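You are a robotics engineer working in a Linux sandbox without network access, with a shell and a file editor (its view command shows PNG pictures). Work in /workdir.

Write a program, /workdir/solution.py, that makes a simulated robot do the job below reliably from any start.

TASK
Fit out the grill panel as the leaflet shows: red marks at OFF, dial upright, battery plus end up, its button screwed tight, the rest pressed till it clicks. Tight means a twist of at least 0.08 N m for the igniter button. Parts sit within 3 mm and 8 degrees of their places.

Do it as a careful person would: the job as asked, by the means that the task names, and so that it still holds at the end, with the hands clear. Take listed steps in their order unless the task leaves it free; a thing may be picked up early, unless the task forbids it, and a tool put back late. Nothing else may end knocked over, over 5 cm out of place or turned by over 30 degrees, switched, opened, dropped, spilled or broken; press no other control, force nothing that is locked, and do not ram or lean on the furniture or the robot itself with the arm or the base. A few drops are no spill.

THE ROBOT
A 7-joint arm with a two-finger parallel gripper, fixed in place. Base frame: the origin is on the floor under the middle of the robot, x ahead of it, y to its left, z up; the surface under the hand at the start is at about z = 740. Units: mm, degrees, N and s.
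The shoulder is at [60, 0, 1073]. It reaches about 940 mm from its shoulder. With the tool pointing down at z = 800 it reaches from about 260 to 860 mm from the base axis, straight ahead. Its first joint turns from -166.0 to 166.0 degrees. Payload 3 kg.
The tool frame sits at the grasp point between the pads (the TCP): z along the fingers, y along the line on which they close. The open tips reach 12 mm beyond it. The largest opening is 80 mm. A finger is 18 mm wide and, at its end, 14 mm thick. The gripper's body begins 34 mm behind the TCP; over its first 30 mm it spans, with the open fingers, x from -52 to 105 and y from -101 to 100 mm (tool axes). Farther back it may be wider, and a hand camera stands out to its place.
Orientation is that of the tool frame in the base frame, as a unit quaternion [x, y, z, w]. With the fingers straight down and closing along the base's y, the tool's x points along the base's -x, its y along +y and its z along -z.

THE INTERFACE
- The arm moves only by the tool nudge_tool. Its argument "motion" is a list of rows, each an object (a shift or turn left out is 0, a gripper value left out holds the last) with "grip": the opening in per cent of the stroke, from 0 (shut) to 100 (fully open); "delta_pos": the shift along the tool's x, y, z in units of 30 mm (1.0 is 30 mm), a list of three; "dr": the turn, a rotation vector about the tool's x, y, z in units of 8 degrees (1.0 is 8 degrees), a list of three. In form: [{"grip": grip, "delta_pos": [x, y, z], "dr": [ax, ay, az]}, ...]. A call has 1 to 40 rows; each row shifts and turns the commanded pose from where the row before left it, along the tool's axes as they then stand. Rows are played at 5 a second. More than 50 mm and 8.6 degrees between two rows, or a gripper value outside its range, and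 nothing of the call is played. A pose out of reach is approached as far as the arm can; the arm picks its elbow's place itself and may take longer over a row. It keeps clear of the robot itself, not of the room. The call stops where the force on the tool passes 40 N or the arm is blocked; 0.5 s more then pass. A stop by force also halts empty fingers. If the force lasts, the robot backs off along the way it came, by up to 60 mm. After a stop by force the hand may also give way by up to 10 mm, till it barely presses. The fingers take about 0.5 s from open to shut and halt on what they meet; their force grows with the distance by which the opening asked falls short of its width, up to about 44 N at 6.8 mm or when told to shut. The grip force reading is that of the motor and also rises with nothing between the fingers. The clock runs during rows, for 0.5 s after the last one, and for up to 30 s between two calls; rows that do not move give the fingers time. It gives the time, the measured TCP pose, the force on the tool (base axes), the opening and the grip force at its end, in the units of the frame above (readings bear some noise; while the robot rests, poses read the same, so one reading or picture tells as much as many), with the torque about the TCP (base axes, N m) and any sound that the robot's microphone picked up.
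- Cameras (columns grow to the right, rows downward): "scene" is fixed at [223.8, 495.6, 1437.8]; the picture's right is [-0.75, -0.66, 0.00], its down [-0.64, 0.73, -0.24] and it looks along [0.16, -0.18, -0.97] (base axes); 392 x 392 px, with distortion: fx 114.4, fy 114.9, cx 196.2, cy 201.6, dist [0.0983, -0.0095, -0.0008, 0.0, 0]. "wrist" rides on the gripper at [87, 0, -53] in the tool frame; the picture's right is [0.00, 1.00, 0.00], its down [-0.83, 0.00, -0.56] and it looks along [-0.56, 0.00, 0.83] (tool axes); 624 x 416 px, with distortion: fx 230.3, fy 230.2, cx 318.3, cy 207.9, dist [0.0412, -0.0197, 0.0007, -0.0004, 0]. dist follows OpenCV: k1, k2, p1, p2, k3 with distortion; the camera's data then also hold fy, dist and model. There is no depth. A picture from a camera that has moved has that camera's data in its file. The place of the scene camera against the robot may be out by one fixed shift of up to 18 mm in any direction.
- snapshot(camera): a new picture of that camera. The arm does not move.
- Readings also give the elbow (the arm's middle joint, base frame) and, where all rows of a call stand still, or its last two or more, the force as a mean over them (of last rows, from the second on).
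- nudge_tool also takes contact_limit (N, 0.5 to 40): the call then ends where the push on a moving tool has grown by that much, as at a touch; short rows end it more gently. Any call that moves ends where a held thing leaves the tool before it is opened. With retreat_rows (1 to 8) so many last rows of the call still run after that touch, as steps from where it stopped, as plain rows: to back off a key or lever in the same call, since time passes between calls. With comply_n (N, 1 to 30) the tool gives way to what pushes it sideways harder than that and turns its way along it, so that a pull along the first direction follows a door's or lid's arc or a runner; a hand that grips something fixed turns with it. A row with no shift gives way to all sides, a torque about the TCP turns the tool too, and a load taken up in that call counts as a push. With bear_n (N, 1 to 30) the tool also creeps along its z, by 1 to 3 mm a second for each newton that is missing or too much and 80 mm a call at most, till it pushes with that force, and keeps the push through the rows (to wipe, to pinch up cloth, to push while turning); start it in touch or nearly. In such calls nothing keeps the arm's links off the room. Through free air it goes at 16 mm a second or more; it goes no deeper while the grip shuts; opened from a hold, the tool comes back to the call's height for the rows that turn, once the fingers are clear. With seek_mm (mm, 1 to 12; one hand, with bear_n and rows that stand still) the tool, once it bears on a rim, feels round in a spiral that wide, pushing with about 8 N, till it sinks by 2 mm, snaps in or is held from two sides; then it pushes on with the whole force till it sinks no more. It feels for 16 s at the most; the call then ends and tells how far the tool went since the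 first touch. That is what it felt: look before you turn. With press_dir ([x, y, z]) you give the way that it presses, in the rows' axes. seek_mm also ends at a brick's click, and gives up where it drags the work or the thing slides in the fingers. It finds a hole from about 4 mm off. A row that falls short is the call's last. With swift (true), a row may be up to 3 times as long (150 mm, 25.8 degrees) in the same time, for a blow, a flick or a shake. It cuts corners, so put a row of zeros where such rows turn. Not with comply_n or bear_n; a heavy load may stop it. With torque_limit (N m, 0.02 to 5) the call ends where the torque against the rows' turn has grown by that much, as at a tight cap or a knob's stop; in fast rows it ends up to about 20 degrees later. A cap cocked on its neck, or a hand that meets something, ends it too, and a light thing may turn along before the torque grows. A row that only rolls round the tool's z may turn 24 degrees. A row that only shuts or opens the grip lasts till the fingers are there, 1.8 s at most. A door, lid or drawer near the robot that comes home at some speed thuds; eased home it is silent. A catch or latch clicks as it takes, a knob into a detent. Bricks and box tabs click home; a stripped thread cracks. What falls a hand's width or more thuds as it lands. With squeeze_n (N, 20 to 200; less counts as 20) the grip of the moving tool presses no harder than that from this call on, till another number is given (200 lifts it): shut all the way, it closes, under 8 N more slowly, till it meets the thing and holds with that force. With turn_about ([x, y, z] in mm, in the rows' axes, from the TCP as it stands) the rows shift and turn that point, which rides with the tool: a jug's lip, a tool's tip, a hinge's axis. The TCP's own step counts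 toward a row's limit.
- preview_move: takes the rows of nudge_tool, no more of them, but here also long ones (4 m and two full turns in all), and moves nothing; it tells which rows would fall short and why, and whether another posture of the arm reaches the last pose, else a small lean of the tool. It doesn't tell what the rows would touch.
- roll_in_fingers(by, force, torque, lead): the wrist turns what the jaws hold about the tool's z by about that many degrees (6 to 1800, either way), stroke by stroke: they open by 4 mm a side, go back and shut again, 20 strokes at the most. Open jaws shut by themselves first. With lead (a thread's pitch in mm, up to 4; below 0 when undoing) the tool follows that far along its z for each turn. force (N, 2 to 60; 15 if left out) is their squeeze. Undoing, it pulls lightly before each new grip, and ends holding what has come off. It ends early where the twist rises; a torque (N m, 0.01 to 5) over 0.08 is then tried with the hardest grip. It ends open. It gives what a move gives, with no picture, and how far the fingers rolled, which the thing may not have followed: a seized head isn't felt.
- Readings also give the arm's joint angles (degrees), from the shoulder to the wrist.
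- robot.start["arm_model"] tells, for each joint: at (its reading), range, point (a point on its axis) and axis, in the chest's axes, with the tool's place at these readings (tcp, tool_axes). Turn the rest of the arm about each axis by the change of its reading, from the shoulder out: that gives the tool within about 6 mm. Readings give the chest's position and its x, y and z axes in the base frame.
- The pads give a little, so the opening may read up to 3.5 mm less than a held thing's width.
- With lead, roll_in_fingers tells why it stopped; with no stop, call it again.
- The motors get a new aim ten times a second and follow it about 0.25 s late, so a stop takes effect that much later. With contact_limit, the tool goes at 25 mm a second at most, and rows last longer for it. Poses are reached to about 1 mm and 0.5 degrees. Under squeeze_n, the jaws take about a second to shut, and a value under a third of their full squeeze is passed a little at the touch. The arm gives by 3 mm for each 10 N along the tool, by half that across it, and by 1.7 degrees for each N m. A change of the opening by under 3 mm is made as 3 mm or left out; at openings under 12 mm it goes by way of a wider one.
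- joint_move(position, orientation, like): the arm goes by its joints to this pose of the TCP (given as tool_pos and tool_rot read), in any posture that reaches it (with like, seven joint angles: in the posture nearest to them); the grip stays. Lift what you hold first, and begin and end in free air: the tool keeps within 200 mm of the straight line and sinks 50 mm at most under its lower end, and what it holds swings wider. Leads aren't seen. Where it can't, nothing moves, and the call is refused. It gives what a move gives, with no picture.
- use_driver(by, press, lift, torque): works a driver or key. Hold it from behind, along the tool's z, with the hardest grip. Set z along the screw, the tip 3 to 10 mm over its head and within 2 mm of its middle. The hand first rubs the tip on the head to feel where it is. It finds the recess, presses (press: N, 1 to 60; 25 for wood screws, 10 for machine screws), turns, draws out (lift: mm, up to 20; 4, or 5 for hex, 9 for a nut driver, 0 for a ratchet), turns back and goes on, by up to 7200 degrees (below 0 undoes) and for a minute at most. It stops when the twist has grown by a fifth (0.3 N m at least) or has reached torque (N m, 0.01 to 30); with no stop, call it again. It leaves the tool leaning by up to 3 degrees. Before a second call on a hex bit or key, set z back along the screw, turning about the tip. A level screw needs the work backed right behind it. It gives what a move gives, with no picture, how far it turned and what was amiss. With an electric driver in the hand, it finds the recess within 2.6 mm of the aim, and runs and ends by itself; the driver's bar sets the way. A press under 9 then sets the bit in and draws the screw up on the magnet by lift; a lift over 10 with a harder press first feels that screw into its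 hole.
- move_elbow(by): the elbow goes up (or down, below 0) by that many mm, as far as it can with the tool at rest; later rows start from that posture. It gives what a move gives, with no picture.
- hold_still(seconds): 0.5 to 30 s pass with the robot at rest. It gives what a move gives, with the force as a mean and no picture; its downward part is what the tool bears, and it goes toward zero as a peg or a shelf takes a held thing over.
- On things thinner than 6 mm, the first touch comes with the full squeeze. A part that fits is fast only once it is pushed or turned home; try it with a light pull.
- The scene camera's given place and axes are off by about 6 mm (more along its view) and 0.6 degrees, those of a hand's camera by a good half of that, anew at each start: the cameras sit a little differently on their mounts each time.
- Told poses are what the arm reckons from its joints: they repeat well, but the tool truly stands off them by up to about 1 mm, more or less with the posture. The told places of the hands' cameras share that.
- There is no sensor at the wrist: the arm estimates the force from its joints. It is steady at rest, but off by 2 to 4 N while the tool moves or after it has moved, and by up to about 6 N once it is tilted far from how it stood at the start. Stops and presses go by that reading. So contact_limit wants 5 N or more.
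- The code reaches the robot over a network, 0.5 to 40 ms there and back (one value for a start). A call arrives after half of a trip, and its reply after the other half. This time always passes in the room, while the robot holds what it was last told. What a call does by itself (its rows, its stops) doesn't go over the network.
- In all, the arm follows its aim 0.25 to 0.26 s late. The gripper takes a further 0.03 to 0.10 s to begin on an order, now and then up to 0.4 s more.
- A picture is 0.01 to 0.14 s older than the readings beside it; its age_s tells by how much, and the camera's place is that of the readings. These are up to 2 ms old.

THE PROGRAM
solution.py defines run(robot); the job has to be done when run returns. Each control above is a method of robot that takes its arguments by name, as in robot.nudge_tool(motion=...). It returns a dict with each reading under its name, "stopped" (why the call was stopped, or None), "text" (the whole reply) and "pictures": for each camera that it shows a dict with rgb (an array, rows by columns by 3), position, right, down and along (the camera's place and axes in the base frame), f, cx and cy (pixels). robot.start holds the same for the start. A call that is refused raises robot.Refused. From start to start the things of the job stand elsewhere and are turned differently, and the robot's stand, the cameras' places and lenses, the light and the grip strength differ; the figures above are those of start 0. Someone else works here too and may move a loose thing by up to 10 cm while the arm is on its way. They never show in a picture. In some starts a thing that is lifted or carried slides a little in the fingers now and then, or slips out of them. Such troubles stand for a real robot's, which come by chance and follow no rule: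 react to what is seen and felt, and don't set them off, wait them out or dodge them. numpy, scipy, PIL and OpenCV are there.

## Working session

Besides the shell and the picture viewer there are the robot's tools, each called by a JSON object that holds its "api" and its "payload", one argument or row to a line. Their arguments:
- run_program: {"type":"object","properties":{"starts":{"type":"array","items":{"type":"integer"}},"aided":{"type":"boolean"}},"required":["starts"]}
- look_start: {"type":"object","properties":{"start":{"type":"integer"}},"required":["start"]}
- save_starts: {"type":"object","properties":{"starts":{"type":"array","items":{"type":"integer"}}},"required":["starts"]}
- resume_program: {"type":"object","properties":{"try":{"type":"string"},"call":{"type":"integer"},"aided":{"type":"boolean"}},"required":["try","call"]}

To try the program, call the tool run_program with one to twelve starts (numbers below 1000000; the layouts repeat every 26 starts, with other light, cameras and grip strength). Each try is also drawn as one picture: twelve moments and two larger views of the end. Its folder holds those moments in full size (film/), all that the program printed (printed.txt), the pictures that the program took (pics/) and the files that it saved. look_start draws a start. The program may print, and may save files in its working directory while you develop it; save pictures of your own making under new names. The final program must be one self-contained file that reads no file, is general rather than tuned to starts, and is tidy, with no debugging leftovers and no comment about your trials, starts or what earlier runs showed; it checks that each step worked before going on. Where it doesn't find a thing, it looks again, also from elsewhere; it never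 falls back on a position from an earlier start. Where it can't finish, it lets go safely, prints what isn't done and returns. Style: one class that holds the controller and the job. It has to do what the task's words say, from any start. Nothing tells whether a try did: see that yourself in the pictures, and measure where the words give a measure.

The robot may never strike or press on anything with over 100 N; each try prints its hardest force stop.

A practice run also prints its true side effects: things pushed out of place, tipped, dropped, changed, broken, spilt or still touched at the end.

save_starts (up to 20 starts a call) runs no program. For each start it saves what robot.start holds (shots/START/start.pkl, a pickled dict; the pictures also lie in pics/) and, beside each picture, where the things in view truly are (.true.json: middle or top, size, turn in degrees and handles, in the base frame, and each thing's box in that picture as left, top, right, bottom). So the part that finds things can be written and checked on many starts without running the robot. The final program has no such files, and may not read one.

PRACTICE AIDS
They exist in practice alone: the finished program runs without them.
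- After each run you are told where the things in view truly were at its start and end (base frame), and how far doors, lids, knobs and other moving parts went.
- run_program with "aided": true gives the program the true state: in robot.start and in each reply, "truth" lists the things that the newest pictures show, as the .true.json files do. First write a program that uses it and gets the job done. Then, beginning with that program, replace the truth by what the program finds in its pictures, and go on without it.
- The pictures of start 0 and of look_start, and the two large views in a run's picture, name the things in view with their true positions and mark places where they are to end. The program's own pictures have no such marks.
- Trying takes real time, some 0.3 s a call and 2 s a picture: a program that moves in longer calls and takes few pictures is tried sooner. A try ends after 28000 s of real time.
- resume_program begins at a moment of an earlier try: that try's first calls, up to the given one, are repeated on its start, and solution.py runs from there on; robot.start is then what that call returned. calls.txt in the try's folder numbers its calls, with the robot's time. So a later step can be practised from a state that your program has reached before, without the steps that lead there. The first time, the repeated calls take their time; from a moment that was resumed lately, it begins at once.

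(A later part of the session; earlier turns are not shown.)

{"api": "run_program", "payload": {
  "starts": [58,26,31,62,63,64],
  "aided": false
}}

```text
start 58: the program ran to its end; ended at 929 s after 436 calls; force stops 0; side effects: none; picture: runs/037_start58/film.png
truly, at the start (base frame, mm): knob bezel middle [454.0, 450.0, 747.0], turned 66.0 degrees; knob bezel middle [497.0, 261.0, 747.0], turned -89.0 degrees; knob bezel middle [671.0, 247.0, 747.0], turned 145.0 degrees; igniter battery middle [682.0, -375.0, 785.0], turned -90.0 degrees; burner knob middle [394.0, 301.0, 754.0], turned 153.0 degrees; burner knob middle [453.0, 73.0, 754.0], turned -150.0 degrees; burner knob middle [533.0, 365.0, 754.0], turned -70.0 degrees; grill thermometer middle [320.0, -195.0, 763.0], turned -96.0 degrees; igniter housing middle [642.0, -244.0, 766.0], turned -107.0 degrees; igniter button middle [607.0, -437.0, 754.0], turned -31.0 degrees; blue rocker middle [480.0, -205.0, 751.0], turned 51.0 degrees; red rocker middle [491.0, -497.0, 751.0], turned 16.0 degrees; parts block middle [682.0, -335.0, 759.0], turned -90.0 degrees
truly, at the end (base frame, mm): knob bezel middle [567.0, 25.0, 798.0], turned -90.0 degrees; knob bezel middle [567.0, 105.0, 798.0], turned -90.0 degrees; knob bezel middle [568.0, -55.0, 798.0], turned -90.0 degrees; burner knob middle [567.0, 105.0, 819.0], turned -90.0 degrees; burner knob middle [567.0, -55.0, 819.0], turned -92.0 degrees; burner knob middle [567.0, 25.0, 819.0], turned -90.0 degrees; grill thermometer middle [567.0, 180.0, 787.0], turned -90.0 degrees; igniter housing middle [567.0, -125.0, 786.0], turned -89.0 degrees; igniter button middle [567.0, -125.0, 814.0], turned -12.0 degrees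; blue rocker middle [595.0, -185.0, 793.0], turned 90.0 degrees; red rocker middle [539.0, -185.0, 793.0], turned 90.0 degrees; parts block middle [682.0, -335.0, 759.0], turned -90.0 degrees; leaflet middle [831.0, 0.0, 873.0], turned -90.0 degrees

start 26: the program ran to its end; ended at 1195 s after 520 calls; force stops 0; side effects: none; picture: runs/037_start26/film.png
truly, at the start (base frame, mm): knob bezel middle [278.0, 439.0, 747.0], turned 169.0 degrees; knob bezel middle [122.0, 592.0, 747.0], turned -31.0 degrees; knob bezel middle [354.0, 743.0, 747.0], turned -119.0 degrees; igniter battery middle [799.0, 301.0, 785.0], turned -61.0 degrees; burner knob middle [271.0, 708.0, 754.0], turned 23.0 degrees; burner knob middle [264.0, 816.0, 754.0], turned -124.0 degrees; burner knob middle [99.0, 750.0, 754.0], turned -159.0 degrees; grill thermometer middle [679.0, 295.0, 763.0], turned -96.0 degrees; igniter housing middle [395.0, 361.0, 754.0], turned -26.0 degrees; igniter button middle [760.0, 147.0, 754.0], turned -99.0 degrees; blue rocker middle [535.0, 174.0, 751.0], turned -117.0 degrees; red rocker middle [589.0, 258.0, 751.0], turned 47.0 degrees
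truly, at the end (base frame, mm): knob bezel middle [376.0, 575.0, 798.0], turned -45.0 degrees; knob bezel middle [434.0, 519.0, 798.0], turned -45.0 degrees; knob bezel middle [490.0, 462.0, 798.0], turned -45.0 degrees; burner knob middle [377.0, 575.0, 819.0], turned -46.0 degrees; burner knob middle [490.0, 462.0, 819.0], turned -44.0 degrees; burner knob middle [433.0, 519.0, 819.0], turned -45.0 degrees; grill thermometer middle [324.0, 628.0, 787.0], turned -44.0 degrees; igniter housing middle [539.0, 413.0, 786.0], turned -135.0 degrees; igniter button middle [539.0, 413.0, 814.0], turned -75.0 degrees; blue rocker middle [602.0, 390.0, 793.0], turned -45.0 degrees; red rocker middle [562.0, 350.0, 793.0], turned 135.0 degrees; parts block middle [779.0, 336.0, 759.0], turned -61.0 degrees; leaflet middle [637.0, 687.0, 873.0], turned -45.0 degrees

start 31: the program ran to its end; ended at 1163 s after 518 calls; force stops 0; side effects: none; picture: runs/037_start31/film.png
truly, at the start (base frame, mm): knob bezel middle [150.0, 613.0, 747.0], turned -152.0 degrees; knob bezel middle [26.0, 790.0, 747.0], turned -104.0 degrees; knob bezel middle [309.0, 833.0, 747.0], turned 91.0 degrees; igniter battery middle [726.0, 315.0, 785.0], turned -57.0 degrees; burner knob middle [131.0, 728.0, 754.0], turned -104.0 degrees; burner knob middle [169.0, 832.0, 754.0], turned -66.0 degrees; burner knob middle [298.0, 752.0, 754.0], turned -37.0 degrees; grill thermometer middle [649.0, 420.0, 754.0], turned 19.0 degrees; igniter housing middle [555.0, 236.0, 754.0], turned -160.0 degrees; igniter button middle [550.0, 297.0, 754.0], turned -50.0 degrees; blue rocker middle [573.0, 133.0, 751.0], turned 2.0 degrees; red rocker middle [599.0, 81.0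, 751.0], turned 87.0 degrees
truly, at the end (base frame, mm): knob bezel middle [327.0, 575.0, 798.0], turned -45.0 degrees; knob bezel middle [384.0, 519.0, 798.0], turned -45.0 degrees; knob bezel middle [440.0, 462.0, 798.0], turned -45.0 degrees; burner knob middle [327.0, 575.0, 819.0], turned -44.0 degrees; burner knob middle [440.0, 462.0, 819.0], turned -45.0 degrees; burner knob middle [383.0, 519.0, 819.0], turned -45.0 degrees; grill thermometer middle [274.0, 628.0, 787.0], turned -45.0 degrees; igniter housing middle [489.0, 413.0, 786.0], turned -44.0 degrees; igniter button middle [489.0, 413.0, 814.0], turned -48.0 degrees; blue rocker middle [552.0, 390.0, 793.0], turned -45.0 degrees; red rocker middle [512.0, 350.0, 793.0], turned 135.0 degrees; parts block middle [704.0, 349.0, 759.0], turned -57.0 degrees; leaflet middle [588.0, 687.0, 873.0], turned -45.0 degrees

start 62: the program ran to its end; ended at 1171 s after 524 calls; force stops 1, the hardest at 45 N; side effects: none; picture: runs/037_start62/film.png
truly, at the start (base frame, mm): knob bezel middle [158.0, 735.0, 747.0], turned -162.0 degrees; knob bezel middle [202.0, 555.0, 747.0], turned 43.0 degrees; knob bezel middle [361.0, 791.0, 747.0], turned -107.0 degrees; igniter battery middle [778.0, 257.0, 785.0], turned -76.0 degrees; burner knob middle [142.0, 835.0, 754.0], turned 94.0 degrees; burner knob middle [278.0, 796.0, 754.0], turned 10.0 degrees; burner knob middle [43.0, 628.0, 754.0], turned 34.0 degrees; grill thermometer middle [439.0, 256.0, 763.0], turned -22.0 degrees; igniter housing middle [668.0, 423.0, 754.0], turned 33.0 degrees; igniter button middle [629.0, 221.0, 754.0], turned -29.0 degrees; blue rocker middle [452.0, 342.0, 751.0], turned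 -150.0 degrees; red rocker middle [664.0, 317.0, 751.0], turned -75.0 degrees
truly, at the end (base frame, mm): knob bezel middle [433.0, 519.0, 798.0], turned -44.0 degrees; knob bezel middle [377.0, 576.0, 798.0], turned -45.0 degrees; knob bezel middle [490.0, 463.0, 798.0], turned -45.0 degrees; burner knob middle [490.0, 462.0, 819.0], turned -45.0 degrees; burner knob middle [433.0, 519.0, 819.0], turned -45.0 degrees; burner knob middle [377.0, 575.0, 819.0], turned -45.0 degrees; grill thermometer middle [324.0, 628.0, 787.0], turned -45.0 degrees; igniter housing middle [539.0, 413.0, 786.0], turned -45.0 degrees; igniter button middle [539.0, 413.0, 814.0], turned 15.0 degrees; blue rocker middle [602.0, 390.0, 793.0], turned 135.0 degrees; red rocker middle [562.0, 350.0, 793.0], turned -45.0 degrees; parts block middle [768.0, 295.0, 759.0], turned -76.0 degrees; leaflet middle [637.0, 687.0, 873.0], turned -45.0 degrees

start 63: the program ran to its end; ended at 1051 s after 469 calls; force stops 0; side effects: none; picture: runs/037_start63/film.png
truly, at the start (base frame, mm): knob bezel middle [436.0, 109.0, 747.0], turned -19.0 degrees; knob bezel middle [618.0, 337.0, 747.0], turned -55.0 degrees; knob bezel middle [748.0, 311.0, 747.0], turned -164.0 degrees; igniter battery middle [623.0, -393.0, 785.0], turned -119.0 degrees; burner knob middle [509.0, 457.0, 754.0], turned -36.0 degrees; burner knob middle [495.0, 353.0, 754.0], turned -36.0 degrees; burner knob middle [605.0, 446.0, 754.0], turned -97.0 degrees; grill thermometer middle [406.0, -82.0, 763.0], turned -30.0 degrees; igniter housing middle [492.0, -253.0, 754.0], turned 140.0 degrees; igniter button middle [663.0, -222.0, 754.0], turned -99.0 degrees; blue rocker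 middle [490.0, 5.0, 751.0], turned -152.0 degrees; red rocker middle [732.0, -208.0, 751.0], turned -62.0 degrees
truly, at the end (base frame, mm): knob bezel middle [602.0, 140.0, 798.0], turned -91.0 degrees; knob bezel middle [603.0, 60.0, 798.0], turned -90.0 degrees; knob bezel middle [603.0, -19.0, 798.0], turned -90.0 degrees; burner knob middle [602.0, 60.0, 819.0], turned -89.0 degrees; burner knob middle [602.0, 140.0, 819.0], turned -90.0 degrees; burner knob middle [602.0, -20.0, 819.0], turned -90.0 degrees; grill thermometer middle [603.0, 215.0, 787.0], turned -90.0 degrees; igniter housing middle [602.0, -90.0, 786.0], turned -90.0 degrees; igniter button middle [602.0, -90.0, 814.0], turned -99.0 degrees; blue rocker middle [630.0, -150.0, 793.0], turned -90.0 degrees; red rocker middle [574.0, -150.0, 793.0], turned -90.0 degrees; parts block middle [643.0, -358.0, 759.0], turned -119.0 degrees; leaflet middle [866.0, 35.0, 873.0], turned -90.0 degrees

start 64: the program ran to its end; ended at 955 s after 442 calls; force stops 0; side effects: none; picture: runs/037_start64/film.png
truly, at the start (base frame, mm): knob bezel middle [311.0, 360.0, 747.0], turned -117.0 degrees; knob bezel middle [285.0, 688.0, 747.0], turned -80.0 degrees; knob bezel middle [375.0, 732.0, 747.0], turned 95.0 degrees; igniter battery middle [760.0, 310.0, 785.0], turned -12.0 degrees; burner knob middle [32.0, 697.0, 754.0], turned -104.0 degrees; burner knob middle [136.0, 617.0, 754.0], turned 8.0 degrees; burner knob middle [172.0, 738.0, 754.0], turned -150.0 degrees; grill thermometer middle [795.0, 367.0, 763.0], turned -74.0 degrees; igniter housing middle [646.0, 236.0, 754.0], turned 114.0 degrees; igniter button middle [619.0, 129.0, 754.0], turned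 -13.0 degrees; blue rocker middle [778.0, 124.0, 751.0], turned 171.0 degrees; red rocker middle [414.0, 287.0, 751.0], turned 142.0 degrees
truly, at the end (base frame, mm): knob bezel middle [377.0, 525.0, 798.0], turned -45.0 degrees; knob bezel middle [434.0, 469.0, 798.0], turned -45.0 degrees; knob bezel middle [490.0, 412.0, 798.0], turned -45.0 degrees; burner knob middle [433.0, 469.0, 819.0], turned -45.0 degrees; burner knob middle [377.0, 525.0, 819.0], turned -45.0 degrees; burner knob middle [490.0, 412.0, 819.0], turned -44.0 degrees; grill thermometer middle [324.0, 578.0, 787.0], turned -45.0 degrees; igniter housing middle [539.0, 363.0, 786.0], turned 45.0 degrees; igniter button middle [539.0, 363.0, 814.0], turned 37.0 degrees; blue rocker middle [602.0, 340.0, 793.0], turned -45.0 degrees; red rocker middle [562.0, 300.0, 793.0], turned 134.0 degrees; parts block middle [720.0, 319.0, 759.0], turned -12.0 degrees; leaflet middle [638.0, 637.0, 873.0], turned -45.0 degrees
```

```bash
cd /workdir; for d in runs/036_start* runs/037_start*; do echo "$d hold_still=$(grep -c hold_still $d/calls.txt) roll=$(grep -c roll_in $d/calls.txt) printed=$(wc -c < $d/printed.txt)"; done
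python - <<'EOF'
import glob,re,cv2,numpy as np,os
tiles=[]
for d in sorted(glob.glob('/workdir/runs/036_start*')+glob.glob('/workdir/runs/037_start*')):
    calls=[l.split() for l in open(d+'/calls.txt') if l[0].isdigit()]
    snaps=[int(c[0]) for c in calls if c[-1]=='snapshot']; roll=[int(c[0]) for c in calls if c[-1]=='roll_in_fingers'][0]
    pics=sorted(glob.glob(d+'/pics/*_wrist.png'))[1:]
    k=max(i for i,s in enumerate(snaps) if s<roll)
    assert len(pics)==len(snaps),(len(pics),len(snaps))
    im=cv2.imread(pics[k])[130:390,190:450]; im=cv2.resize(im,None,fx=1.2,fy=1.2)
    cv2.putText(im,d.split('start')[1],(5,22),0,.7,(0,255,255),2); tiles.append(im)
cv2.imwrite('/tmp/bat.png',np.vstack([np.hstack(tiles[i:i+4]) for i in (0,4,8)]))
EOF
grep -nE "#" solution.py | grep -viE "# -{3,}" | cut -c1-130; grep -nE "open\(|pickle|truth|print\(" solution.py; cmp solution.py runs/037_start64/solution.py && echo same
```

```text
runs/036_start42 hold_still=1 roll=3 printed=0
runs/036_start49 hold_still=1 roll=3 printed=0
runs/036_start54 hold_still=0 roll=2 printed=0
runs/036_start55 hold_still=3 roll=2 printed=0
runs/036_start69 hold_still=0 roll=3 printed=0
runs/036_start72 hold_still=0 roll=3 printed=0
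runs/037_start26 hold_still=0 roll=3 printed=0
runs/037_start31 hold_still=0 roll=3 printed=0
runs/037_start58 hold_still=1 roll=2 printed=0
runs/037_start62 hold_still=1 roll=2 printed=0
runs/037_start63 hold_still=0 roll=3 printed=0
runs/037_start64 hold_still=1 roll=2 printed=0
140:# Rough RGB values, which tell which way the colour changes across an edge; shiny things have none.
145:# The weight of an edge between two colours, where it is less than 1.
152:# Each colour as a mixture of (share, means, spreads) in warmth, greenness and brightness,
153:# all as log ratios to the table round about.
211:MOUNT = shift(87.9, 1.15, -53.4) @ turn(y=-34) @ turn(z=90)  # the wrist camera in the tool's frame
212:PALM_EDGE = (21.5, 0.0, -33.5)  # where the hand begins to hide that camera's view
213:TIP = 12.7  # from the TCP to the tips of the shut fingers
214:FINGER_BLOCKS = slice(7, 13)  # which of the hand's blocks are the fingers
215:HAND_MARGINS = np.array([3.0] * 7 + [0.5, 1.0, 2.0] * 2)[:, None]  # the room that each of them needs
216:STANDOFF = 50.0  # the length of the straight way in to a grasp
217:LOW_FLIGHT = 35.0  # the least height over the table in free moves
270:# What stands round the panel, on the table under its middle: pose and ranges of each box.
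278:WORK_AREA = ((-660, 660), (-330, 440))  # where parts are looked for
279:SAFE_AREA = ((-580, 580), (-265, 330))  # where they may be slid to
281:# Looks: a spot in the panel's frame, the camera's distance, and (bearing, steepness) pairs, best first.
331:BATTERY_FOOT = 20.0  # how high over the table the battery stands in the wooden block
333:# The ways a thing can lie: its tilt, its possible spins about its own axis, and the turn
334:# about the vertical after which it looks the same.
345:# How a part is held. From above: the heights of the TCP on it, the best first. From the side:
346:# the height of the pads' middle. For both, the widths across its x and y; a round part has one.
415:TIGHT = 0.2  # N m, the twist that the button is given
416:FLUSH = 1.4  # a part that looks higher than this is pressed again
417:STRAIGHT = 5.0  # one that looks turned by more is set again
418:TRIES = 16  # the most moves spent on one step
2028:            print(f"Not done: clearing the hand away: {failure}")
2035:            print(f"Not done: the whole job: {failure}")
2042:                print(f"Not done: the {kind}: {trouble}")
same
```

View /workdir/runs/037_start62/film.png

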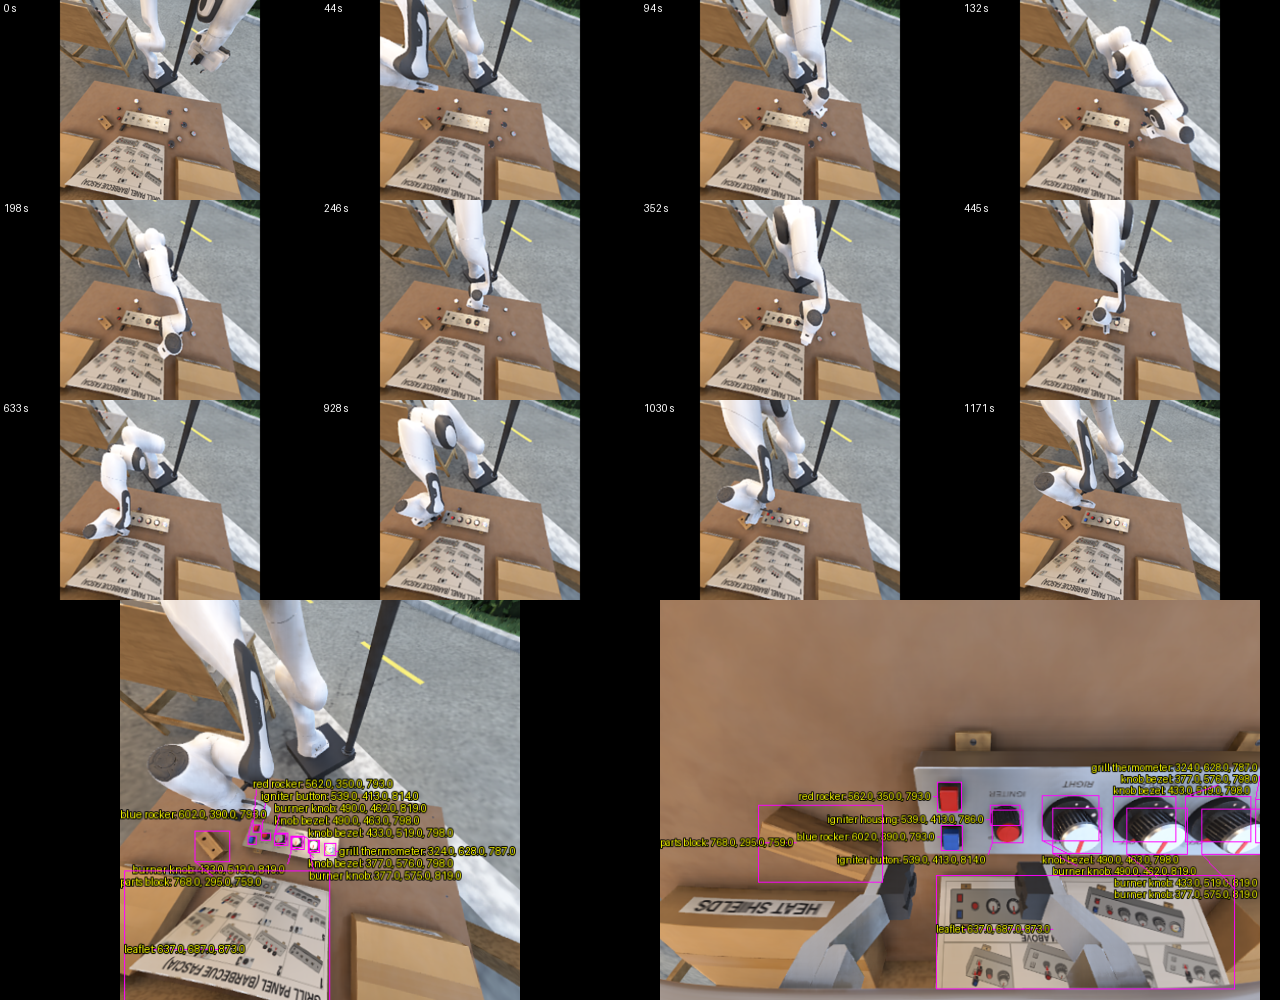

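View /tmp/bat.png

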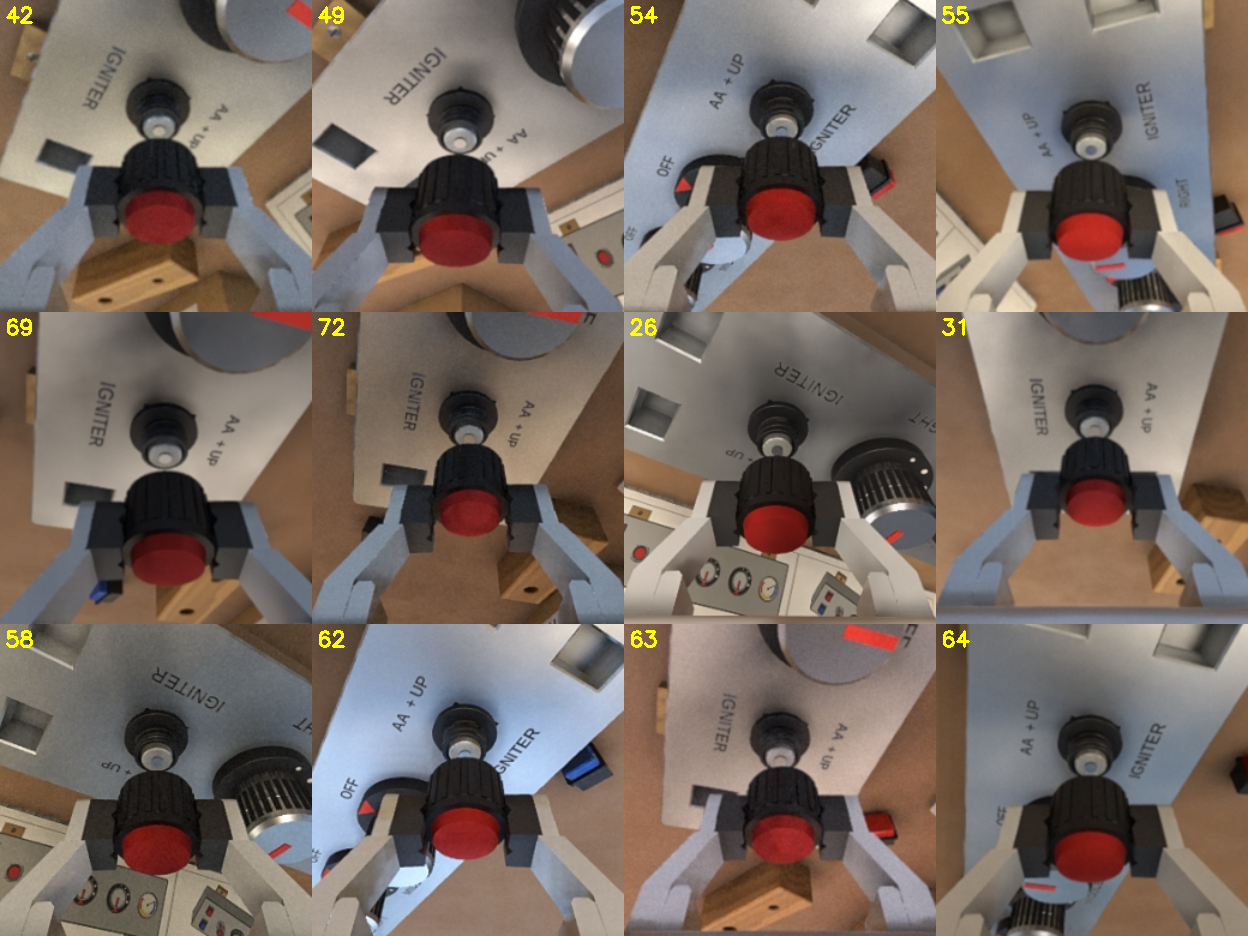

